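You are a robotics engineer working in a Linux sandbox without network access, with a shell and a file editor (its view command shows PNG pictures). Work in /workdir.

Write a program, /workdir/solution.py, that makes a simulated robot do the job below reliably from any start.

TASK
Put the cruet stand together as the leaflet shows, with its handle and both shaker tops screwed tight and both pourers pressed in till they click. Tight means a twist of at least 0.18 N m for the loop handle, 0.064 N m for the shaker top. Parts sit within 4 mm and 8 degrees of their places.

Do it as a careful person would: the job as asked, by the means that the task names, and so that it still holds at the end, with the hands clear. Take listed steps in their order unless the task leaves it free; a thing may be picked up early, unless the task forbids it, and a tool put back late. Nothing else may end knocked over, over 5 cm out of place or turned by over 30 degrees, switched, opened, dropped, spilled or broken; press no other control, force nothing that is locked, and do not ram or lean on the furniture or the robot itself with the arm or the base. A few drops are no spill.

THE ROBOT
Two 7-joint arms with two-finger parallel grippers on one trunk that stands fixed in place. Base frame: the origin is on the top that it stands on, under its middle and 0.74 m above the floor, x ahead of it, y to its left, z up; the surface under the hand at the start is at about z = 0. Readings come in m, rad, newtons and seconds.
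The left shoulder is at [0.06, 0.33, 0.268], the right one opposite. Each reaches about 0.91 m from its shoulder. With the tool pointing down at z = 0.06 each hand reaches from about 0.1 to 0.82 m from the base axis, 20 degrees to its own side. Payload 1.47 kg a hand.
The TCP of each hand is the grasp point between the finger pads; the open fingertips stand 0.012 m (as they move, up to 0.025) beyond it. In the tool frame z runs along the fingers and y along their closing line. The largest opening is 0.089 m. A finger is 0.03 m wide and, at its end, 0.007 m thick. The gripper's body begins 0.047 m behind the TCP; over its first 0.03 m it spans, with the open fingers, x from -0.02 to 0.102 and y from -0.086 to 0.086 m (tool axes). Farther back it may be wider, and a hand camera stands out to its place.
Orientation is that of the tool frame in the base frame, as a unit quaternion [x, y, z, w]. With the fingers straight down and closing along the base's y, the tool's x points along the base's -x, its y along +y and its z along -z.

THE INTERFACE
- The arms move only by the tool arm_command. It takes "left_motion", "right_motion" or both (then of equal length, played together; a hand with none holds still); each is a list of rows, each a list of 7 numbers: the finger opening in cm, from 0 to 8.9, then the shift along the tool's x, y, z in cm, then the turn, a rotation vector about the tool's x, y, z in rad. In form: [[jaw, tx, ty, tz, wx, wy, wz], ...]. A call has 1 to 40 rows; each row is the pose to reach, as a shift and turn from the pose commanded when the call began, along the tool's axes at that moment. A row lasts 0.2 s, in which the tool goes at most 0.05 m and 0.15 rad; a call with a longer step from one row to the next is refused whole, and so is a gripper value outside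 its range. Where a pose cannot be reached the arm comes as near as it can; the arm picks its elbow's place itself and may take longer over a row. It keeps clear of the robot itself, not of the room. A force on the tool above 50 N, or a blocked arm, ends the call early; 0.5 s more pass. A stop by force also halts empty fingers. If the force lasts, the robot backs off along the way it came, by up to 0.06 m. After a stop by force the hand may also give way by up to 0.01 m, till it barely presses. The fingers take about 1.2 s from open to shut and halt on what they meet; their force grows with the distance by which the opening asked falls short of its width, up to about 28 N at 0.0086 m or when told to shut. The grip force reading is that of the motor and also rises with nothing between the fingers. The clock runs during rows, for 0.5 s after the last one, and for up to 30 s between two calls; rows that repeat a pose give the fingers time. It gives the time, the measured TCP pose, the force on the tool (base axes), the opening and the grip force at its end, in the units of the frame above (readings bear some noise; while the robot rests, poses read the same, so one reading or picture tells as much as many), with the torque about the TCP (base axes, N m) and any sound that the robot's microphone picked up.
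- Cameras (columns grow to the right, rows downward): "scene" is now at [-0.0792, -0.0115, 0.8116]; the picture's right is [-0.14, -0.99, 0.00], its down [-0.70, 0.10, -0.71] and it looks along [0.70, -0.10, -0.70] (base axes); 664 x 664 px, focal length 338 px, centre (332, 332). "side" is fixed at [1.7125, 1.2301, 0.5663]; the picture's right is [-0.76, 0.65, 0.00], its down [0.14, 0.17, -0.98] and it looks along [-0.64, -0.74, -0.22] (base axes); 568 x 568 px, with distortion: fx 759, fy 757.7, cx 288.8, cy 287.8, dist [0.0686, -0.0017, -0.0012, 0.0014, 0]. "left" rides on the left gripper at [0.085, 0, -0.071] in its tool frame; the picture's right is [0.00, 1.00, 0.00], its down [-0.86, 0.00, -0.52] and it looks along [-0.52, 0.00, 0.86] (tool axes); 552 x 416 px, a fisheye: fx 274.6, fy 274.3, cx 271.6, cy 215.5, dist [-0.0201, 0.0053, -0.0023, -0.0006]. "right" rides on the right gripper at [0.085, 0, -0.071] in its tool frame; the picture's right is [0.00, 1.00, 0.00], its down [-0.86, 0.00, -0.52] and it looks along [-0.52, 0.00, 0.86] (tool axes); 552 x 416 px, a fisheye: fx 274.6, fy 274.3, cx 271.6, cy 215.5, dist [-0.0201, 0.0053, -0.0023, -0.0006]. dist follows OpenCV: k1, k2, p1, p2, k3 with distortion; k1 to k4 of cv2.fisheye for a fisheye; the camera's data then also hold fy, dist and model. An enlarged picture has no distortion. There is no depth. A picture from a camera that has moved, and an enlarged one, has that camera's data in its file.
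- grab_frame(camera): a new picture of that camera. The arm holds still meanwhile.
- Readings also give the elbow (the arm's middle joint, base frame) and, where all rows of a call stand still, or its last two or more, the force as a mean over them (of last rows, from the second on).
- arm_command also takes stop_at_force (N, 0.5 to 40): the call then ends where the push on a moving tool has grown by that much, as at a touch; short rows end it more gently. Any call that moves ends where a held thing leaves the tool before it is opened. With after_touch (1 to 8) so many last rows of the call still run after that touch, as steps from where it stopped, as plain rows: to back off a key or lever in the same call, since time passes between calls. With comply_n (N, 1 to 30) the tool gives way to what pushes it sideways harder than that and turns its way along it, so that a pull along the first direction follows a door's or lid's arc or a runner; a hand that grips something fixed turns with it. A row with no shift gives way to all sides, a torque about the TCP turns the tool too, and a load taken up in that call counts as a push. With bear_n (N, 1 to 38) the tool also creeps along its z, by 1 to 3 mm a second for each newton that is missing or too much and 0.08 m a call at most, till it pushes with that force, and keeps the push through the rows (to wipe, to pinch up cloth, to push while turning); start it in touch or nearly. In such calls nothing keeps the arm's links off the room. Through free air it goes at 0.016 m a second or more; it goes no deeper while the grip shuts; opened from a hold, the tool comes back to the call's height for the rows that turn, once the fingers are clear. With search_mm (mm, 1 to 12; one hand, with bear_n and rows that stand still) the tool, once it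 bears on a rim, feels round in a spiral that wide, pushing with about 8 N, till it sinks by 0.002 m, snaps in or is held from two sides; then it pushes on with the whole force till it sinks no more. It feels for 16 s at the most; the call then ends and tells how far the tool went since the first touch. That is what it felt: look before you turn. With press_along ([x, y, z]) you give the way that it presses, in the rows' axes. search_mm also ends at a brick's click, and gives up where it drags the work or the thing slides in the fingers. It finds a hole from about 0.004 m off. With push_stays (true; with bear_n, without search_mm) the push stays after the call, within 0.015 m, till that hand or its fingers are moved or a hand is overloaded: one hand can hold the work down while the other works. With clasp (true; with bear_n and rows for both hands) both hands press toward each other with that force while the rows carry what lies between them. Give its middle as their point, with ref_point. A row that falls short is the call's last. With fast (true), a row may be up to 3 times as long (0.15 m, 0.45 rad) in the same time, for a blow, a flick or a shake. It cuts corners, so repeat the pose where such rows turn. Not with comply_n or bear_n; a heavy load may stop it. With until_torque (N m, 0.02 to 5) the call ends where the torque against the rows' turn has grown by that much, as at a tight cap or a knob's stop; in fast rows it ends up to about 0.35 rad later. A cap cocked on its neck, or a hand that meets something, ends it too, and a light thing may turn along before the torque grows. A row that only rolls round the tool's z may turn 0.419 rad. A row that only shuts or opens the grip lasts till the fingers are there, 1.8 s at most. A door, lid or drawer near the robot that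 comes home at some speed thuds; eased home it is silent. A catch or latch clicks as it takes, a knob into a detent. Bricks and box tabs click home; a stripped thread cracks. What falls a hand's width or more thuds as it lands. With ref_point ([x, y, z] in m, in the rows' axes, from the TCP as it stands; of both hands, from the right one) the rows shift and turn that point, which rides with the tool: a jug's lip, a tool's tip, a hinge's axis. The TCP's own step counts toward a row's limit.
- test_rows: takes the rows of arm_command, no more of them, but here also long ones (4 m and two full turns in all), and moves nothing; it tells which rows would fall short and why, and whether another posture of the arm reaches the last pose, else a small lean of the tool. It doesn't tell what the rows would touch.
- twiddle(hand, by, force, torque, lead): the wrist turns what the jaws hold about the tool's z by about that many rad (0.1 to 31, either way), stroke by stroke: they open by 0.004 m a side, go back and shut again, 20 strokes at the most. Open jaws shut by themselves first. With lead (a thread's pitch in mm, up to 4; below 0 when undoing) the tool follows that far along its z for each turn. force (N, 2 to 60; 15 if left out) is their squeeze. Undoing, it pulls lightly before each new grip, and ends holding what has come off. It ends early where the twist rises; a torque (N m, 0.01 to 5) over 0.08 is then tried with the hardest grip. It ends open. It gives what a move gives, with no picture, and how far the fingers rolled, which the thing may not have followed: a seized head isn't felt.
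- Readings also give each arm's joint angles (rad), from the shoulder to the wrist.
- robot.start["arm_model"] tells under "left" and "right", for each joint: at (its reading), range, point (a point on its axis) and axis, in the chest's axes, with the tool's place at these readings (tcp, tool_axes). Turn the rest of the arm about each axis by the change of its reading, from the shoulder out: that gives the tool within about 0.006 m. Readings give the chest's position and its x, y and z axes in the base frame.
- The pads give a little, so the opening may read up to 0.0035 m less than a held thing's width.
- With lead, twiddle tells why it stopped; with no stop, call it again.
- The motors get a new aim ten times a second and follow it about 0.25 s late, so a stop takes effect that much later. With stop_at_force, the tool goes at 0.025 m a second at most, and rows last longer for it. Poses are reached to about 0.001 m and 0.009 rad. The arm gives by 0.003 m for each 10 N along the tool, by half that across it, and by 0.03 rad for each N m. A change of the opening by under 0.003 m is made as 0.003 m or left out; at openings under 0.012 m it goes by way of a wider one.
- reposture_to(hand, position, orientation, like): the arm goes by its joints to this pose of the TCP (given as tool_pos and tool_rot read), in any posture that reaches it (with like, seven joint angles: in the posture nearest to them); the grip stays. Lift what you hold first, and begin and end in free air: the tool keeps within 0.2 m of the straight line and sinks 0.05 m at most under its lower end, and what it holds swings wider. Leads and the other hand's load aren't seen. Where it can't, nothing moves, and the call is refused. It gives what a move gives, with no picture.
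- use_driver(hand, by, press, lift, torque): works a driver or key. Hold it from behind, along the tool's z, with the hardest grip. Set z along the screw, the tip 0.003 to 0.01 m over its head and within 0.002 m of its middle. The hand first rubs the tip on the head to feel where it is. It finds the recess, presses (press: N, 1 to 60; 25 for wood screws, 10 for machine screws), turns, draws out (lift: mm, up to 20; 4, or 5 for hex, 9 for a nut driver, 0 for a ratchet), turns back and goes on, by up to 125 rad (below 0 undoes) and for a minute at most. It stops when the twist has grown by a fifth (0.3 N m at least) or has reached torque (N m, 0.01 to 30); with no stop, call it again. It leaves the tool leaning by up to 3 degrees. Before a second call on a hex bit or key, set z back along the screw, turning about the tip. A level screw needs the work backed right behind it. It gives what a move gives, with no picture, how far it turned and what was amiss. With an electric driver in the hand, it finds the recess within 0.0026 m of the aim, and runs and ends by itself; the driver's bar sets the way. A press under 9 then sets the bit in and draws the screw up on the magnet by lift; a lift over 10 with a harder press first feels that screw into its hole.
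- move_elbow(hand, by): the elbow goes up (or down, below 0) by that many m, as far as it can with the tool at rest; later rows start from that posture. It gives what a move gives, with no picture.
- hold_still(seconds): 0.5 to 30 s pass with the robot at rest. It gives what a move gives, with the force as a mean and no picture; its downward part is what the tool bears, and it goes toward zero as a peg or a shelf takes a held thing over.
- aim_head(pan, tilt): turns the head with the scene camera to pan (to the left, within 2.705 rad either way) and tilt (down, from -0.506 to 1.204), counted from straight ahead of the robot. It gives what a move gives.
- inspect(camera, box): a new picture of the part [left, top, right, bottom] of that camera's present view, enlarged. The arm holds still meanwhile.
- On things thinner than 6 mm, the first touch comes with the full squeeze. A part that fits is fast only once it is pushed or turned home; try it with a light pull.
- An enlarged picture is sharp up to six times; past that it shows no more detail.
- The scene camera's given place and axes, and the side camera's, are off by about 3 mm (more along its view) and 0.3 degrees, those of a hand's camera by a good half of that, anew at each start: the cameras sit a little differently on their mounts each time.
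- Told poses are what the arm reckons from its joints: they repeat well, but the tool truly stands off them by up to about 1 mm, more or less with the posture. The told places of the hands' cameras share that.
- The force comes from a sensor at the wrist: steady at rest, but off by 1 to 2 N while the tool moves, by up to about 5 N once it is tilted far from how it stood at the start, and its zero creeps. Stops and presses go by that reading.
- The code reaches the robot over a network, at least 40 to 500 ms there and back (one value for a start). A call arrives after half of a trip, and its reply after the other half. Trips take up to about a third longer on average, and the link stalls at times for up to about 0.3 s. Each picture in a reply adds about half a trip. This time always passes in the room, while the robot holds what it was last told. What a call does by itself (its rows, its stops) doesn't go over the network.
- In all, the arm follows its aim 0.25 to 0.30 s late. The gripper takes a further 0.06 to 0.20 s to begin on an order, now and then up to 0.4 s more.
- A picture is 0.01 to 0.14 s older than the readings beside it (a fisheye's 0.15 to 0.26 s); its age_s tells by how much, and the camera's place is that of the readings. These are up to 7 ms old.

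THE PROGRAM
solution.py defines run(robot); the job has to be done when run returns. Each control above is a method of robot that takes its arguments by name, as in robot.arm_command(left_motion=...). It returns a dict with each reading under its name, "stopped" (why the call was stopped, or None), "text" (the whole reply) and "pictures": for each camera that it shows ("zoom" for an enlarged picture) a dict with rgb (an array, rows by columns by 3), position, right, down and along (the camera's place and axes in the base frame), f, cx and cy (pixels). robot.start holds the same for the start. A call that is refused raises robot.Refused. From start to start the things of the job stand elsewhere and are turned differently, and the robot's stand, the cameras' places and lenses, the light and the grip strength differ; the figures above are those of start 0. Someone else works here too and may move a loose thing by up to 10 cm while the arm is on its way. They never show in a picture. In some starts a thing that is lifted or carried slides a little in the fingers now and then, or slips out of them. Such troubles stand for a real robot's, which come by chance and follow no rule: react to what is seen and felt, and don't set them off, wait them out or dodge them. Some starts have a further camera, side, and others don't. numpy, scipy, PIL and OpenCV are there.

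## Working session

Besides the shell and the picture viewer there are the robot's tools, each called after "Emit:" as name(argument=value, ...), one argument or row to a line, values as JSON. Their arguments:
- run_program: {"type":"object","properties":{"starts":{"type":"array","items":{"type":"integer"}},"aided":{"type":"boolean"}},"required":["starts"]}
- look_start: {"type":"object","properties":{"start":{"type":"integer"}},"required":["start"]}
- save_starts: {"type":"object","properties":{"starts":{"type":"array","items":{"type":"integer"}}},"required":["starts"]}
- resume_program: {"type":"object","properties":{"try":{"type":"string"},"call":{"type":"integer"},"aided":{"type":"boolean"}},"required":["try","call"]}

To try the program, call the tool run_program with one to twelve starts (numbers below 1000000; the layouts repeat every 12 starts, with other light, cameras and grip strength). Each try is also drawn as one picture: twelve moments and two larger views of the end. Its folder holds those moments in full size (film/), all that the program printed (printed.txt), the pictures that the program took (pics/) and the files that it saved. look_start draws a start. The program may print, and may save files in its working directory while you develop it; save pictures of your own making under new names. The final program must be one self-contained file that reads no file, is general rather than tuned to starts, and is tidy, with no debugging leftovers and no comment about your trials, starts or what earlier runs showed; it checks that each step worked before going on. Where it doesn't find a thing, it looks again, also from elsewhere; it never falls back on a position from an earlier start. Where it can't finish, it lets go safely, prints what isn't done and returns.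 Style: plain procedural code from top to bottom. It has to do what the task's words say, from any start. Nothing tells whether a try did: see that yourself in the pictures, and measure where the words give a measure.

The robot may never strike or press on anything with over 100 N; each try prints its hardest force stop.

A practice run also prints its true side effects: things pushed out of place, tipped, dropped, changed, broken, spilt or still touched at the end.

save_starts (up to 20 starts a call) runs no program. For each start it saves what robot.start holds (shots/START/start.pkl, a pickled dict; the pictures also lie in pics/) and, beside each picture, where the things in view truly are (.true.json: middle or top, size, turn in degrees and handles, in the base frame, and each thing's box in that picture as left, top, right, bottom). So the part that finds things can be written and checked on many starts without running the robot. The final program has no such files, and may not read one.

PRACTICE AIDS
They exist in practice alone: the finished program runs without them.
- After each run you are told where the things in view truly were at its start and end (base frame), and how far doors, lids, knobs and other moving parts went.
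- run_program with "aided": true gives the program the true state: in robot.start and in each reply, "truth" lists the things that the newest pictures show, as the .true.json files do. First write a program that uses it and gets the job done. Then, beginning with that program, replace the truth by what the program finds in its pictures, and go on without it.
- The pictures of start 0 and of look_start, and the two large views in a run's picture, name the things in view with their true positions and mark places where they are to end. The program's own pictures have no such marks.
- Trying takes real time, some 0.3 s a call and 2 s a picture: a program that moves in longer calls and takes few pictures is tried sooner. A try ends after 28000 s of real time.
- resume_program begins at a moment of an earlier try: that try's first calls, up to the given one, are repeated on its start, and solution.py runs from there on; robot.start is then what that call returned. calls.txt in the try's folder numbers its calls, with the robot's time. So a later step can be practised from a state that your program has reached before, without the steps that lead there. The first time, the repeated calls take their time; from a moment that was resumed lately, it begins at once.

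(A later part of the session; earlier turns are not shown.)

```bash
cd /workdir; ls; ls dev dev/p runs; wc -l dev/p/*; cat dev/p/1_head.py dev/p/2_arm.py
```

```text
dev
pics
runs
shots
solution.py
start0
dev:
geo.py
kin.py
lib0.py
lib1.py
mont.py
off.py
p

dev/p:
1_head.py
2_arm.py
3_move.py
4_aided.py
5_task.py

runs:
002_start0
003_start0
004_start0
005_start0
005_start1
005_start10
005_start11
005_start2
005_start3
005_start4
005_start5
005_start6
005_start7
005_start8
005_start9
006_start3
007_start3
008_start3
009_start3
010_start3
011_start3
012_start3
013_start3
014_start3
015_start3
016_start3
017_start3
018_start3
019_start0
019_start1
019_start10
019_start11
019_start2
019_start3
019_start4
019_start5
019_start6
019_start7
019_start8
019_start9
020_start4
  100 dev/p/1_head.py
  154 dev/p/2_arm.py
  128 dev/p/3_move.py
   67 dev/p/4_aided.py
  339 dev/p/5_task.py
  788 total
"""Puts the cruet stand together in the leaflet's order.

Lengths are in mm and angles in degrees, in the robot's base frame. A hand's pose
is [x, y, z, yaw, pitch]: with pitch > 0 the wrist leans toward the azimuth yaw,
and the hand's camera is on the far side of the fingers. A thing's pose is
[x, y, z, yaw, tilt] of the middle of its foot; its axis leans by tilt toward yaw.
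"""
import cv2
import numpy as np
from scipy.spatial import cKDTree
from scipy.spatial.transform import Rotation

HANDS = ('left', 'right')
TRAY_FLOOR, DISH_FLOOR = 4.0, 6.0

# Outlines of the round things, as (radius, height) from the foot up.
PROFILE = {
    'dish': [(81.5, 0), (81.5, 12)],
    'cruet': [(21, 0), (21, 68), (10.5, 96), (10.5, 110)],
    'shaker': [(16, 0), (16, 50), (12, 50), (12, 61)],
    'holder': [(14, 0), (14, 52), (11, 52), (11, 68)],
    'top': [(16, 0), (16, 13.5), (10, 17), (3, 18)],
    'pourer': [(6.8, 0), (7, 12), (12, 12), (12, 24), (4, 27), (2.3, 54)],
    'socket': [(11.5, 0), (11.5, 12)],
    'handle': [(8, 0), (8, 48)],
}
SHAPE = {'oil': 'cruet', 'vinegar': 'cruet', 'salt': 'shaker', 'pepper': 'shaker'}
# The carrier's rings, as (x, y, outer radius) from its sleeve.
RINGS = {'holder': (0, -52.2, 18.1), 'salt': (-46.6, -27.4, 20.1), 'pepper': (46.6, -27.4, 20.1),
         'oil': (-35.8, 28.1, 25.1), 'vinegar': (35.8, 28.1, 25.1)}

state = {}   # the robot, its last reply and what each hand was last told
things = {}  # name -> pose, as last seen
fixed = {}   # name -> points on the trays and on whatever else is in the way


def shape(name):
    """The kind of body that a name such as 'salt' or 'top 2' stands for."""
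    word = name.split()[0]
    return SHAPE.get(word, word)


def turn(yaw, tilt):
    """Rotation matrices: tilt about y, then yaw about z."""
    angles = np.stack(np.broadcast_arrays(yaw, tilt), -1).astype(float)
    flat = Rotation.from_euler('ZY', angles.reshape(-1, 2), degrees=True).as_matrix()
    return flat.reshape(angles.shape[:-1] + (3, 3))


def tool_axes(pose):
    pose = np.asarray(pose, float)
    return turn(pose[..., 3], pose[..., 4] + 180)


def heading(yaw):
    a = np.radians(yaw)
    return np.stack([np.cos(a), np.sin(a), 0 * a], -1)


def wrap(angle, period=360):
    return (angle + period / 2) % period - period / 2


def raised(pose, by):
    return np.asarray(pose, float) + [0, 0, by, 0, 0]


def line(a, b, step):
    """Points from a to b, both included, no farther apart than step."""
    a, b = np.asarray(a, float), np.asarray(b, float)
    return np.linspace(a, b, int(np.ceil(np.linalg.norm(b - a) / step)) + 1)


def circle(radius, z, x=0.0, y=0.0, step=4.0):
    count = max(6, int(2 * np.pi * radius / step))
    return heading(np.arange(count) * 360 / count) * radius + [x, y, z]


def skin(name):
    """Points on a thing's surface, in its own frame."""
    kind = shape(name)
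    outline = PROFILE.get(kind, [])
    parts = [circle(r, z) for a, b in zip(outline, outline[1:]) for r, z in line(a, b, 6)]
    if kind == 'dish':
        parts += [circle(5, z) for z in range(10, 89, 6)]
    if kind == 'carrier':
        parts += [circle(12, z) for z in range(2, 69, 6)]
        parts += [circle(r, z, x, y) for x, y, r in RINGS.values() for z in (0, 32)]
    if kind == 'handle':
        parts += [circle(r, y)[:, [0, 2, 1]] + [0, 0, 71.5] for r, y in ((24.5, 0), (21, -4), (21, 4))]
    return np.vstack(parts)


def placed(points, pose):
    return points @ turn(pose[3], pose[4]).T + pose[:3]


def obstacles(*but):
    clouds = [placed(skin(n), p) for n, p in things.items() if n not in but]
    return np.vstack(clouds + list(fixed.values()))


# ---------------------------------------------------------------- arms

def call(control, **args):
    reply = getattr(state['robot'], control)(**args)
    if 'left_tool_pos' in reply:
        state['reply'] = reply
    return reply


def reading(hand, what):
    return np.array(state['reply'][f'{hand}_{what}'], float)


def measured(hand):
    """The TCP's place and the tool's axes as they read now."""
    return reading(hand, 'tool_pos') * 1000, Rotation.from_quat(reading(hand, 'tool_rot')).as_matrix()


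def shoulder(hand):
    return state['model'][hand]['points'][0]


def middle_yaw(hand, place):
    """The yaw at which the last joint is in the middle of its range."""
    d = np.asarray(place, float)[..., :2] - shoulder(hand)[:2]
    return np.degrees(np.arctan2(d[..., 1], d[..., 0])) + (180 if hand == 'left' else -180)


def within_wrist(hand, poses):
    """The same poses, with their yaw counted as the wrist can take it."""
    poses = np.array(poses, float)
    middle = middle_yaw(hand, poses)
    poses[..., 3] = middle + wrap(poses[..., 3] - middle)
    return poses


def actual(hand):
    """The hand's pose as it reads now."""
    place, axes = measured(hand)
    yaw = np.degrees(np.arctan2(-axes[0, 1], axes[1, 1]))
    near = state['pose'][hand][3]
    pitch = np.degrees(np.arctan2(axes[2, 0], -axes[2, 2]))
    return np.array([*place, near + wrap(yaw - near), pitch])


def begin(robot):
    state.update(robot=robot, reply=robot.start, model={}, pose={}, aim={}, jaw={}, held={})
    chest = np.array(robot.start['chest position']) * 1000
    chest_axes = np.array(robot.start['chest axes']).T
    for hand in HANDS:
        arm = robot.start['arm_model'][hand]
        axes = np.array(arm['axis']) @ chest_axes.T
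        state['model'][hand] = dict(
            at=np.array(arm['at']), limits=np.array(arm['range']).T,
            points=np.array(arm['point']) * 1000 @ chest_axes.T + chest,
            axes=axes / np.linalg.norm(axes, axis=1, keepdims=True),
            tcp=chest_axes @ arm['tcp'] * 1000 + chest,
            tool=Rotation.from_matrix(chest_axes @ np.array(arm['tool_axes']).T).as_matrix())
        roll = np.degrees(reading(hand, 'joint angles')[6]) * (1 if hand == 'left' else -1)
        state['pose'][hand] = np.array([0, 0, 0, middle_yaw(hand, measured(hand)[0]) + roll, 0])
        state['pose'][hand] = actual(hand)
        state['aim'][hand] = measured(hand)
        state['jaw'][hand] = min(89.0, reading(hand, 'gripper_width') * 1000)
        state['held'][hand] = None


def forward(hand, joints):
    """For rows of joint angles: the TCP, the tool's axes, and each joint's point and axis."""
    arm = state['model'][hand]
    spin, shift = np.tile(np.eye(3), (len(joints), 1, 1)), np.zeros((len(joints), 3))
    points, axes = [], []
    for j in range(7):
        points.append(spin @ arm['points'][j] + shift)
        axes.append(spin @ arm['axes'][j])
        step = Rotation.from_rotvec(axes[j] * (joints[:, j:j + 1] - arm['at'][j])).as_matrix()
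        shift = np.einsum('nij,nj->ni', step, shift - points[j]) + points[j]
        spin = step @ spin
    return spin @ arm['tcp'] + shift, spin @ arm['tool'], np.stack(points, 1), np.stack(axes, 1)


def follow(hand, joints, poses, rounds):
    """The joint angles that take the arm on to these poses by the least motion, and how far it falls short."""
    low, high = state['model'][hand]['limits']
    wanted = tool_axes(poses)
    for left in range(rounds, -1, -1):
        tcp, tool, points, axes = forward(hand, joints)
        miss = np.hstack([poses[:, :3] - tcp, 300 * Rotation.from_matrix(wanted @ tool.transpose(0, 2, 1)).as_rotvec()])
        if left:
            gain = np.concatenate([np.cross(axes, tcp[:, None] - points), 300 * axes], 2)
            step = (gain @ np.linalg.solve(gain.transpose(0, 2, 1) @ gain + 100 * np.eye(6), miss[..., None]))[..., 0]
            step /= np.maximum(1, np.abs(step).max(1, keepdims=True) / 0.4)
            joints = np.clip(joints + step, low + 0.1, high - 0.1)
    return joints, np.linalg.norm(miss, axis=1)


def postures(hand, poses):
    """Elbow-up joint angles for these poses, and whether each pose is reached with room to spare."""
    poses = np.atleast_2d(poses)
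    side = 1 if hand == 'left' else -1
    middle = middle_yaw(hand, poses)
    joints = np.tile([0, 0.1, 0, 1.8, 0, 1.2, 0], (len(poses), 1))
    joints[:, 0] = -side * np.radians(wrap(middle - 180))
    joints[:, 6] = side * np.radians(np.clip(poses[:, 3] - middle, -150, 150))
    for share in (0, 0.35, 0.7):
        joints, _ = follow(hand, joints, poses * [1, 1, 1, 1, share], 3)
    joints, short = follow(hand, joints, poses, 6)
    return joints, (short < 0.5) & (joints[:, 3] > 0.45) & (np.abs(joints[:, 6]) < 2.85) & (joints[:, 5] > 0.2)


def hand_boxes(opening):
    """Boxes round the gripper, as rows of x, |y| and height over the TCP, each from and to."""
    o = opening / 2
    t = 55 - np.sqrt(55 ** 2 - (o - 8.5) ** 2)
    return np.array([
        (-15, 15, o, o + 8, t - 24.5, t - 16), (-16, 16, o, o + 15, t - 16, t + 14),
        (-13, 13, 0, o + 27, t + 14, t + 25), (-13, 13, 0, 0.8 * o + 43, t + 25, 40),
        (-13, 13, 0, 0.67 * o + 57, 40, 78), (-28, 30, 0, 52, 47, 80), (-38, 38, 0, 52, 80, 150),
        (-56, -33, 0, 17, 81, 118), (72, 107, 0, 25, 64, 100), (37, 92, 0, 20, 88, 130),
        (-45, 45, 0, 45, 150, 290)])


def room(poses, opening, points, links=None):
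    """The gap between the gripper at each pose and the nearest of the points; with links, the forearm's too."""
    poses = np.atleast_2d(poses)
    boxes = hand_boxes(opening)
    gaps = []
    for i, (pose, axes) in enumerate(zip(poses, tool_axes(poses))):
        local = (points - pose[:3]) @ axes * [1, 1, -1]
        local[:, 1] = np.abs(local[:, 1])
        local = local[(np.abs(local - [25, 0, 130]) < [125, 130, 200]).all(1)][:, None]
        outside = np.maximum(np.maximum(boxes[:, 0::2] - local, local - boxes[:, 1::2]), 0)
        gap = np.sqrt((outside ** 2).sum(-1).min(initial=40 ** 2))
        low = pose[2] + np.minimum(boxes[5:, 0] * axes[2, 0], boxes[5:, 1] * axes[2, 0]) - boxes[5:, 4] * axes[2, 2]
        gap = min(gap, low.min() - TRAY_FLOOR)
        if links is not None:
            forearm = np.linspace(links[i, 5], links[i, 3], 6)[:4]
            gap = min(gap, np.sqrt(((points[:, None] - forearm) ** 2).sum(-1).min()) - 60)
        gaps.append(gap)
    return np.array(gaps)


def merit(hand, poses, opening, points, lift=60):
    """The least gap on the way straight down to each pose; -100 where the arm does not reach."""
    poses = np.atleast_2d(poses)
    joints, good = postures(hand, poses)
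    good &= postures(hand, raised(poses, lift))[1]
    gaps = np.full(len(poses), -100.0)
    if good.any():
        gaps[good] = room(poses[good], opening, points, forward(hand, joints[good])[2])
        for share in (0.2, 0.5, 1):
            gaps[good] = np.minimum(gaps[good], room(raised(poses[good], share * lift), opening, points))
    return gaps
```

```bash
cd /workdir; cat dev/p/3_move.py dev/p/4_aided.py dev/p/5_task.py
```

```text
# ---------------------------------------------------------------- moves

def send(hand, poses, **options):
    """Plays the poses as one call, and keeps track of the pose that the arm has been told."""
    poses = np.atleast_2d(poses)
    place, axes = state['aim'][hand]
    turns = Rotation.from_matrix(axes.T @ tool_axes(poses)).as_rotvec()
    rows = np.hstack([np.full((len(poses), 1), state['jaw'][hand] / 10), (poses[:, :3] - place) @ axes / 10, turns])
    reply = call('arm_command', **{f'{hand}_motion': rows.tolist()}, **options)
    state['pose'][hand] = poses[-1]
    state['aim'][hand] = poses[-1, :3], tool_axes(poses[-1])
    if reply['stopped'] or 'bear_n' in options:
        state['pose'][hand] = poses[np.argmin(np.linalg.norm(poses - actual(hand), axis=1))]
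        state['pose'][hand] = actual(hand)
        state['aim'][hand] = measured(hand)
    return reply


def move(hand, goal, step=35, swing=8, **options):
    """Goes straight to the goal, by at most step mm and swing degrees a row. Returns why it stopped, if it did."""
    start = state['pose'][hand]
    span = np.asarray(goal, float) - start
    count = int(max(1, np.ceil(np.linalg.norm(span[:3]) / step), np.ceil(np.linalg.norm(span[3:]) / swing)))
    poses = np.linspace(start, goal, count + 1)[1:]
    for part in np.array_split(poses, int(np.ceil(max(count / 39, np.linalg.norm(span[3:]) / 185)))):
        stopped = send(hand, np.vstack([part, part[-1]]), **options)['stopped']
        if stopped:
            return stopped
    return None


def glide(hand, goal, step=35, swing=8):
    """A move through free air. Where the hand ends tells how far off the told pose has crept."""
    stopped = move(hand, goal, step, swing)
    place, axes = measured(hand)
    aim_place, aim_axes = state['aim'][hand]
    off = np.linalg.norm(place - aim_place)
    share = 1 if off > 1.5 else 0.3
    twist = Rotation.from_matrix(axes @ aim_axes.T).as_rotvec()
    state['aim'][hand] = aim_place + share * (place - aim_place), Rotation.from_rotvec(share * twist).as_matrix() @ aim_axes
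    if stopped or off > 25:
        state['pose'][hand] = actual(hand)
        raise RuntimeError(f'the {hand} hand did not get where it should: {stopped or "it fell short"}')
    if off > 1.5:
        move(hand, goal)


def set_jaws(hand, opening):
    """Opens or shuts the fingers; returns the opening that they reach."""
    state['jaw'][hand] = opening
    call('arm_command', **{f'{hand}_motion': [[opening / 10, 0, 0, 0, 0, 0, 0]] * 2})
    return reading(hand, 'gripper_width') * 1000


def path_is_good(hand, corners, points, margin):
    """Whether the arm can follow the corners, with the hand and what it holds clear of the points."""
    poses = np.vstack([line(a, b, 20) for a, b in zip(corners, corners[1:])])
    level = np.vstack([line(a, b, 20) for a, b in zip(corners[1:-2], corners[2:-1])])
    opening = reading(hand, 'gripper_width') * 1000
    if room(level, opening, points).min() < margin:
        return False
    if state['held'][hand]:
        name, place, axes = state['held'][hand]
        load = skin(name)[::3] @ axes.T + place
        swept = np.einsum('nij,kj->nki', tool_axes(level), load) + level[:, None, :3]
        if swept[..., 2].min() < margin or cKDTree(points).query(swept, distance_upper_bound=margin)[0].min() < margin:
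            return False
    joints = [reading(hand, 'joint angles')[None]]
    for pose in poses:
        angles, short = follow(hand, joints[-1], pose[None], 2)
        if short[0] > 2 or np.abs(angles - joints[-1]).max() > 0.7:
            return False
        joints.append(angles)
    return room(poses, opening, fixed['trunk'], forward(hand, np.vstack(joints[1:]))[2]).min() > 0


def travel(hand, goal):
    """Takes the hand up, over and down to the goal, no higher than it has to."""
    start, goal = state['pose'][hand], np.asarray(goal, float)
    if np.abs(goal - start).max() < 12:
        return glide(hand, goal)
    held = state['held'][hand]
    points = obstacles(held and held[0])
    hub = shoulder(hand) + 470 * heading(middle_yaw(hand, (start + goal) / 2) + 180)
    upright = start[4] if held and start[4] == goal[4] else 0
    for detour in (False, True):
        for height in np.arange(min(start[2], goal[2]), 380, 20):
            corners = [start, raised(start, max(0, height - start[2])), raised(goal, max(0, height - goal[2])), goal]
            if detour:
                corners[2:2] = [np.array([*hub[:2], height, yaw, upright]) for yaw in (start[3], goal[3])]
            if path_is_good(hand, corners, points, 14):
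                for corner in corners[1:]:
                    if np.abs(corner - state['pose'][hand]).max() > 0.1:
                        glide(hand, corner, 25 if held else 45)
                return
    raise RuntimeError(f'the {hand} hand finds no free way')


def rest_pose(hand):
    side = 1 if hand == 'left' else -1
    return np.array([420, 360 * side, 340, 180 * side, 15.0])


def park(hand):
    if np.abs(state['pose'][hand] - rest_pose(hand)).max() > 5:
        travel(hand, rest_pose(hand))


def use(hand):
    """Gets the other hand out of the way, and straightens this arm's elbow if it has wandered."""
    park(HANDS[hand == 'left'])
    if abs(reading(hand, 'joint angles')[2]) > 0.6:
        park(hand)
        pose = state['pose'][hand]
        call('reposture_to', hand=hand, position=(pose[:3] / 1000).tolist(), like=postures(hand, pose)[0][0].tolist(),
             orientation=Rotation.from_matrix(tool_axes(pose)).as_quat().tolist())
        state['aim'][hand] = measured(hand)


def push(hand, newtons, rest):
    """Bears down with about that force more than the rest reading, and with little force sideways."""
    for _ in range(4):
        lack = [0, 0, newtons] - (reading(hand, 'ft_force') - rest)
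        if abs(lack[2]) < 1.5 and np.abs(lack[:2]).max() < 2.5:
            break
        move(hand, state['pose'][hand] - [*np.clip(lack * [0.25, 0.25, 0.65], -9, 9), 0, 0], step=4)


import sys
NAMES={'cruet stand dish':'dish','ring carrier':'carrier','oil cruet':'oil','vinegar cruet':'vinegar','salt shaker':'salt','pepper shaker':'pepper','toothpick holder':'holder','loop handle':'handle','pourer':'pourer','shaker top':'top'}
_call=call
VERB=[1]
def call(control,**args):
    r=_call(control,**args)
    if control=='arm_command':
        h='left' if 'left_motion' in args else 'right'
        import re
        extra=[l for l in r['text'].split('\n') if not re.match(r'(time|left_|right_|chest|head)',l)]
        if VERB[0] or extra:
            f=sys._getframe(1); names=[]
            while f and len(names)<3:
                if f.f_code.co_name not in('send','move','glide'): names.append(f.f_code.co_name)
                f=f.f_back
            print(f"{r['time']:.0f} {'<'.join(names[:2])} {h[0]} {np.round(actual(h),1).tolist()} F{r[h+'_ft_force']} T{r[h+'_ft_torque'][2]} w{r[h+'_gripper_width']*1000:.1f} g{r[h+'_gripper_force']:.0f}",*[e[:200] for e in extra])
    return r
def true_poses(truth):
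    out=[]
    for t in truth:
        n=NAMES.get(t['name'])
        if not n: continue
        c=np.array(t['centre'])*1000; L=t['size'][2]*1000
        p=np.array([*(c-turn(t['yaw'],t['tilt'])@[0,0,L/2]),t['yaw'],t['tilt']])
        if t['tilt']<10: p=np.array([c[0],c[1],t['foot_top_z'][0]*1000,t['yaw'],0])
        if n=='carrier': p[:3]+=turn(t['yaw'],0)@[0,8.55,0]
        out.append((n,p,c))
    return out
def centre(name): return placed(np.array([0,0,27. if 'pourer' in name else 9]),things[name])
def snap(hand,P,size):
    p,R=measured(hand); d=(P-p)@R-[85,0,-71]; x,y,z=d[1],d@[-0.856,0,-0.517],d@[-0.517,0,0.856]
    rr=np.hypot(x,y); th=np.arctan2(rr,z); u,v=271.6+274.6*th*x/rr,215.5+274.6*th*y/rr
    half=min(207,274.6*np.arctan(size/np.linalg.norm(d))); u=np.clip(u,half,552-half); v=np.clip(v,half,416-half)
    return call('inspect',camera=hand,box=[int(u-half),int(v-half),int(u+half),int(v+half)])
def look(hand,*names):
    r=snap(hand,centre(names[0])+[0,0,20],110 if names[0] in('dish','carrier') else 55)
    T=true_poses(r['truth']+call('grab_frame',camera='scene')['truth'])
    for name in names:
        c=[t for t in T if t[0]==name.split()[0]]
        if not c: print('   not seen',name); continue
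        n,p,cc=min(c,key=lambda t:np.linalg.norm(t[2]-centre(name)))
        if n=='pourer' and p[4]>45:
            p[3]=things[name][3]; p[:3]=cc-turn(p[3],p[4])@[0,0,27]
        things[name]=p; print('   LOOK',name,np.round(p,1).tolist())
    return True
def survey():
    truth=list(state['robot'].start['truth'])
    fixed['trunk']=np.array([[310-u*0.53,y,u] for u in range(0,266,15) for y in range(-480,330,15)])
    for h in HANDS: park(h); truth+=call('grab_frame',camera=h)['truth']
    for n,p,c in true_poses(truth):
        if n in('top','pourer'):
            if any(k.startswith(n) and np.linalg.norm(centre(k)-c)<15 for k in things): continue
            n+=' 2' if n+' 1' in things else ' 1'
        things.setdefault(n,p)
    for t in truth:
        if 'tray' in t['name']:
            c=np.array(t['centre'])*1000; k=[(-130,-160),(130,-160),(130,160),(-130,160),(-130,-160)]
            rim=np.vstack([line([*a,0],[*b,0],4) for a,b in zip(k,k[1:])])
            fixed[t['name']]=placed(rim,[c[0],c[1],2*c[2],t['yaw'],0])
            if t['name'][0]=='r':
                state['tray']=np.array([c[0],c[1],4,t['yaw'],0])
                for i,y in enumerate((35,105)): things[f'socket {i}']=np.array([*placed(np.array([83.,y,0]),state['tray']),0,0])
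                fixed['trunk']=np.array([[c[0]-205-u*0.53,y,u] for u in range(0,266,15) for y in range(-480,330,15)])
        if 't-shirt' in t['name']:
            c=np.array(t['centre'])*1000; fixed['cloth']=np.vstack([circle(r,z,c[0]+20,c[1],8) for r,z in((110,10),(105,40),(90,70),(70,100),(40,130))])


# ---------------------------------------------------------------- taking and setting down

# For each kind of thing: the height over its foot that the pads reach down to, its width there,
# the fingers' opening, and the pitches of the hand in the order of preference.
GRIP = {
    'dish': (50, 8, 40, [0]), 'carrier': (43, 18, 40, [0]), 'handle': (51, 8, 40, [0]),
    'holder': (36, 28, 40, [30, -30, 20, -20]), 'shaker': (36, 32, 44, [30, -30, 20, -20]),
    'top': (2, 32, 44, [30, -30, 20, -20]), 'cruet': (98, 21, 34, [0]), 'pourer': (0, 24, 34, [45, 30]),
}
AROUND = np.arange(0, 360, 10.0)


def grips(hand, name, pose, pitch):
    """The hand's poses that hold the thing, were it at this pose."""
    kind = shape(name)
    yaws = {'dish': pose[3] + AROUND[::9], 'carrier': pose[3] + AROUND[::9], 'handle': pose[3] + AROUND[::18]}.get(kind, AROUND)
    height = pose[2] + GRIP[kind][0] + (27.7 if pitch else 25)
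    return within_wrist(hand, [[pose[0], pose[1], height, yaw, pitch] for yaw in yaws])


def best(hand, poses, opening, points):
    """The pose with the most room, and that room. Among roomy poses the wrist's middle is preferred."""
    gaps = merit(hand, poses, opening, points)
    i = np.argmax(np.minimum(gaps, 12) - np.abs(poses[:, 3] - middle_yaw(hand, poses)) / 100)
    return poses[i], gaps[i]


def hold(hand, name):
    """Notes that the hand holds the thing where both are now."""
    place, axes = measured(hand)
    pose = things[name]
    state['held'][hand] = name, axes.T @ (pose[:3] - place), axes.T @ turn(pose[3], pose[4])


def take(hand, name, options):
    """Looks at the thing from close by, and shuts the fingers on it at the best of options(pose)."""
    _, width, opening, _ = GRIP[shape(name)]
    use(hand)
    for _ in range(5):
        grip, gap = best(hand, options(things[name]), opening, obstacles(name))
        print('   take',name,np.round(grip).tolist(),round(gap,1))
        if gap < 0.5:
            raise RuntimeError(f'no way to take the {name}')
        state['jaw'][hand] = opening
        travel(hand, raised(grip, 60))
        look(hand, name)
        poses = options(things[name])
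        near = poses[np.argmin(np.linalg.norm(poses - grip, axis=1))]
        if np.abs(near - grip).max() > 10:
            continue
        glide(hand, raised(near, 45))
        if not move(hand, near, step=6, stop_at_force=6) and abs(set_jaws(hand, 0) - width) < 3:
            return hold(hand, name)
        set_jaws(hand, opening)
        glide(hand, raised(near, 60))
    raise RuntimeError(f'the {name} could not be taken')


def carrying_to(hand, pose, yaw, pitch):
    """The hand's pose, at this yaw and pitch, that brings the foot of what it holds to the place."""
    foot = tool_axes([0, 0, 0, yaw, pitch]) @ state['held'][hand][1]
    return np.array([*(np.asarray(pose)[:3] - foot), yaw, pitch])


def release(hand):
    """Opens the fingers, notes where the thing is left and lifts the hand off it."""
    name, place, axes = state['held'][hand]
    tcp, tool = measured(hand)
    axes = tool @ axes
    tilt = np.degrees(np.arccos(min(1, axes[2, 2])))
    toward = axes[:, 2] if tilt > 45 else axes[:, 0]
    things[name] = np.array([*(tcp + tool @ place), np.degrees(np.arctan2(toward[1], toward[0])), tilt * (tilt > 45)])
    set_jaws(hand, GRIP[shape(name)][2])
    state['held'][hand] = None
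    glide(hand, raised(actual(hand), 60), step=15)


def seat(hand, goal, entry):
    """Lowers what the hand holds to the goal. It meets its seat entry mm higher, and feels for it if it has to."""
    glide(hand, raised(goal, entry + 6))
    move(hand, raised(goal, -3), step=3, stop_at_force=5)
    return actual(hand)[2] - goal[2]


def ring_pose(name):
    return np.array([*placed(np.array([*RINGS[name][:2], 0]), things['carrier']), 0, 0])


# ---------------------------------------------------------------- the steps

def turn_stand(hand, by):
    """Turns the whole stand clockwise on the table, by its handle."""
    take(hand, 'handle', lambda pose: np.array([g for g in grips(hand, 'handle', pose, 0) if g[3] - by > middle_yaw(hand, g) - 160]))
    move(hand, state['pose'][hand] - [0, 0, 0, by, 0], swing=6)
    release(hand)
    turn_things(by)
    look(hand, 'dish', 'carrier', 'handle', *[n for n in on_stand() if n not in ('dish', 'carrier', 'handle')])


def on_stand():
    return [n for n, p in things.items() if np.linalg.norm(p[:2] - things['dish'][:2]) < 75]


def turn_things(by):
    axis = things['dish'][:3] * [1, 1, 0]
    for name in on_stand():
        pose = things[name]
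        things[name] = np.array([*(turn(-by, 0) @ (pose[:3] - axis) + axis), pose[3] - by, pose[4]])


def present(hand, rate, enough):
    """Turns the stand, if need be, till rate() finds enough room for the work at hand."""
    rates, kept = [], dict(things)
    for by in range(0, 360, 20):
        turn_things(by)
        rates.append((min(rate(), enough), -by))
        things.update(kept)
        if rates[-1][0] >= enough:
            break
    by = -max(rates)[1]
    print('   present',np.round(rates).tolist())
    for part in range(int(np.ceil(by / 130))):
        turn_stand(hand, by / np.ceil(by / 130))


def nearer_hand(name):
    return min(HANDS, key=lambda hand: np.linalg.norm(things[name][:2] - shoulder(hand)[:2]))


def place_dish():
    hand = nearer_hand('dish')
    points = obstacles('dish')
    tree = cKDTree(points[points[:, 2] < 30, :2])
    spots = np.array([[x, y] for x in range(470, 561, 10) for y in range(-200, 201, 10)], float)
    cost = np.linalg.norm(spots - [500, 10], axis=1) + 10 * np.maximum(0, 112 - tree.query(spots)[0])
    spot = spots[np.argmin(cost)]
    take(hand, 'dish', lambda pose: grips(hand, 'dish', pose, 0))
    goal = carrying_to(hand, [*spot, 0], state['pose'][hand][3] + wrap(10 - things['dish'][3], 90), 0)
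    glide(hand, raised(state['pose'][hand], 10), step=10)
    glide(hand, raised(goal, 10), step=20)
    seat(hand, goal, 0)
    release(hand)
    look(hand, 'dish')


def fit_carrier():
    hand = nearer_hand('carrier')
    facing = things['dish'][3] + wrap(200 - things['dish'][3], 360) // 90 * 90
    def options(pose):
        poses = grips(hand, 'carrier', pose, 0)
        ends = poses[:, 3] + wrap(facing - pose[3])
        return poses[np.abs(ends - middle_yaw(hand, things['dish'])) < 140]
    take(hand, 'carrier', options)
    yaw = state['pose'][hand][3] + wrap(facing - things['carrier'][3])
    travel(hand, carrying_to(hand, raised(things['dish'], 115), yaw, 0))
    look(hand, 'dish')
    yaw += wrap(things['dish'][3] - facing, 90)
    print('   seat', seat(hand, carrying_to(hand, raised(things['dish'], DISH_FLOOR), yaw, 0), 82))
    release(hand)
    look(hand, 'dish', 'carrier')


def fit_handle():
    hand = nearer_hand('handle')
    take(hand, 'handle', lambda pose: grips(hand, 'handle', pose, 0))
    middle = middle_yaw(hand, things['dish'])
    yaw = middle + 70 + wrap(things['carrier'][3] + 20 - middle - 70, 180)
    travel(hand, carrying_to(hand, raised(things['dish'], 115), yaw, 0))
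    look(hand, 'dish', 'carrier')
    goal = carrying_to(hand, raised(things['dish'], 78), yaw, 0)
    rest = reading(hand, 'ft_force')
    print('   seat', seat(hand, goal, 10))
    for stroke in range(14):
        move(hand, raised(goal, -2 - stroke / 2))
        if move(hand, raised(goal, -2.5 - stroke / 2) - [0, 0, 0, 180, 0], swing=8, until_torque=0.1):
            break
        move(hand, raised(state['pose'][hand], 2))
        set_jaws(hand, 68)
        move(hand, raised(goal, -0.5 - stroke / 2), swing=23)
        set_jaws(hand, 0)
    before = state['pose'][hand]
    push(hand, 16, rest)
    move(hand, state['pose'][hand] - [0, 0, 0, 30, 0], swing=1.5, until_torque=0.24)
    move(hand, raised(actual(hand), 1))
    release(hand)
    look(hand, 'dish', 'carrier', 'handle')


def plan_setting(hand, name, pose, but=()):
    """The best pitch to carry the thing by, the hand's pose that sets it at the pose, and the room there."""
    _, _, opening, pitches = GRIP[shape(name)]
    plans = []
    for pitch in pitches:
        goal, gap = best(hand, grips(hand, name, pose, pitch), opening, obstacles(name, *but))
        if gap > 0:
            gap = min(gap, best(hand, grips(hand, name, things[name], pitch), opening, obstacles(name))[1])
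        plans.append((min(gap, 5), -len(plans), goal))
        if gap >= 5:
            break
    gap, _, goal = max(plans)
    return goal, gap


def fill_ring(name):
    hand = nearer_hand(name)
    present(hand, lambda: plan_setting(hand, name, ring_pose(name), ['carrier'])[1], 5)
    goal, _ = plan_setting(hand, name, ring_pose(name), ['carrier'])
    take(hand, name, lambda pose: grips(hand, name, pose, goal[4]))
    travel(hand, carrying_to(hand, raised(ring_pose(name), 55), *goal[3:]))
    look(hand, 'dish', 'carrier')
    print('   seat', seat(hand, carrying_to(hand, ring_pose(name), *goal[3:]), 32))
    release(hand)
    look(hand, name)


def stroke_range(hand, name, shaker):
    """The widest run of poses, counter-clockwise, through which the hand can turn a top on the shaker."""
    runs = [[]]
    for pitch in GRIP['top'][3][:2]:
        poses = grips(hand, name, raised(things[shaker], 52), pitch)
        poses = poses[np.argsort(poses[:, 3])]
        runs.append([])
        for pose, gap in zip(poses, merit(hand, poses, 40, obstacles(name, shaker), lift=20)):
            runs[-1].append(pose) if gap > 2.5 else runs.append([])
    return max(runs, key=len)


def twist(hand, count=6):
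    return np.mean([call('hold_still', seconds=0.5)[f'{hand}_ft_torque'][2] for _ in range(count)])


def fit_top(name, shaker):
    hand = nearer_hand(name)
    present(hand, lambda: len(stroke_range(hand, name, shaker)), 7)
    run = stroke_range(hand, name, shaker)
    first, span, pitch = run[-1][3], run[-1][3] - run[0][3], run[0][4]
    print('   stroke',first,span,pitch)
    take(hand, name, lambda pose: grips(hand, name, pose, pitch))
    travel(hand, carrying_to(hand, raised(things[shaker], 85), first - span / 2, pitch))
    look(hand, shaker)
    glide(hand, carrying_to(hand, raised(things[shaker], 75), first, pitch))
    goal = carrying_to(hand, raised(things[shaker], 56), first, pitch)
    rest = reading(hand, 'ft_force')
    print('   seat', seat(hand, goal, 6))
    turned = 0
    while turned < 900:
        goal[2] = things[shaker][2] + 56 + 29.7 + 3 - min(6, turned / 130)
        if turned:
            glide(hand, goal)
            set_jaws(hand, 0)
        move(hand, raised(state['pose'][hand], -8))
        move(hand, state['pose'][hand] - [0, 0, 0, span, 0])
        turned += span
        if turned > 700:
            loaded = twist(hand)
        move(hand, raised(state['pose'][hand], 8))
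        set_jaws(hand, 40)
        if turned > 700:
            print('   TWIST', turned, loaded - twist(hand))
    release(hand)
    look(hand, name, shaker)


def pourer_grip(hand, pose, pitch, flip=0):
    """The hand's pose that holds a lying pourer by its collar, the wrist leaning toward the spout."""
    collar = placed(np.array([0, 0, 18.0]), pose)
    grip = np.array([0, 0, 0, pose[3] + flip, pitch])
    reach = 20 if pitch else 14.5
    grip[:3] = collar - reach * tool_axes(grip)[:, 2]
    grip[2] = max(grip[2], collar[2] - 10.5 + (27.7 if pitch else 25))
    return within_wrist(hand, grip)


def pourer_settings(hand, cruet, pitch):
    poses = within_wrist(hand, [[*things[cruet][:2], things[cruet][2] + 118, yaw, pitch - 90] for yaw in AROUND])
    poses[:, :3] -= 20 * tool_axes(poses)[:, :, 2]
    return poses


def relay(hand, name):
    take(hand, name, lambda pose: np.array([pourer_grip(hand, pose, 0, flip) for flip in (0, 180)]))
    points = obstacles(name)
    spots = np.array([placed(np.array([x, y, 0.0]), state['tray']) for x in range(-90, 91, 15) for y in range(-90, 91, 15)])
    spot = spots[np.argmax(cKDTree(points[:, :2]).query(spots[:, :2])[0])]
    toward = middle_yaw(hand, spot) - 90
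    yaw = within_wrist(hand, [*spot, state['pose'][hand][3] + toward - things[name][3], 0])[3]
    goal = carrying_to(hand, spot + [0, 0, 12] - 18 * heading(toward), yaw, 0)
    travel(hand, raised(goal, 30))
    print('   seat', seat(hand, goal, 0))
    release(hand)
    look(hand, name)


def fit_pourer(name, cruet):
    hand = nearer_hand(name)
    pitch = 45
    if best(hand, pourer_grip(hand, things[name], pitch)[None], 34, obstacles(name))[1] < 3:
        relay(hand, name)
    present(hand, lambda: best(hand, pourer_settings(hand, cruet, pitch), 34, obstacles(name, cruet))[1], 10)
    goal, _ = best(hand, pourer_settings(hand, cruet, pitch), 34, obstacles(name, cruet))
    take(hand, name, lambda pose: pourer_grip(hand, pose, pitch)[None])
    travel(hand, carrying_to(hand, raised(things[cruet], 130), *goal[3:]))
    look(hand, cruet, name)
    print('   seat', seat(hand, carrying_to(hand, raised(things[cruet], 98), *goal[3:]), 12))
    look(hand, name, cruet)
    release(hand)
    look(hand, name, cruet)
    poses = within_wrist(hand, [[*things[name][:2], things[cruet][2] + 124 + 25, yaw, 0] for yaw in AROUND])
    goal, gap = best(hand, poses, 12, obstacles(name, cruet))
    state['jaw'][hand] = 12
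    travel(hand, raised(goal, 55))
    look(hand, name, cruet)
    goal[:2] = things[name][:2]
    glide(hand, raised(goal, 20))
    move(hand, raised(goal, -8), step=3, stop_at_force=4)
    for _ in range(8):
        move(hand, raised(state['pose'][hand], -3))
    glide(hand, raised(goal, 55))
    look(hand, name, cruet)


def run(robot):
    begin(robot)
    survey()
    place_dish()
    fit_carrier()
    fit_handle()
    for name in ('holder', 'pepper', 'salt'):
        fill_ring(name)
    fit_top('top 1', 'salt')
    fit_top('top 2', 'pepper')
    for name in ('oil', 'vinegar'):
        fill_ring(name)
    fit_pourer('pourer 1', 'vinegar')
    fit_pourer('pourer 2', 'oil')
    for hand in HANDS:
        park(hand)
```

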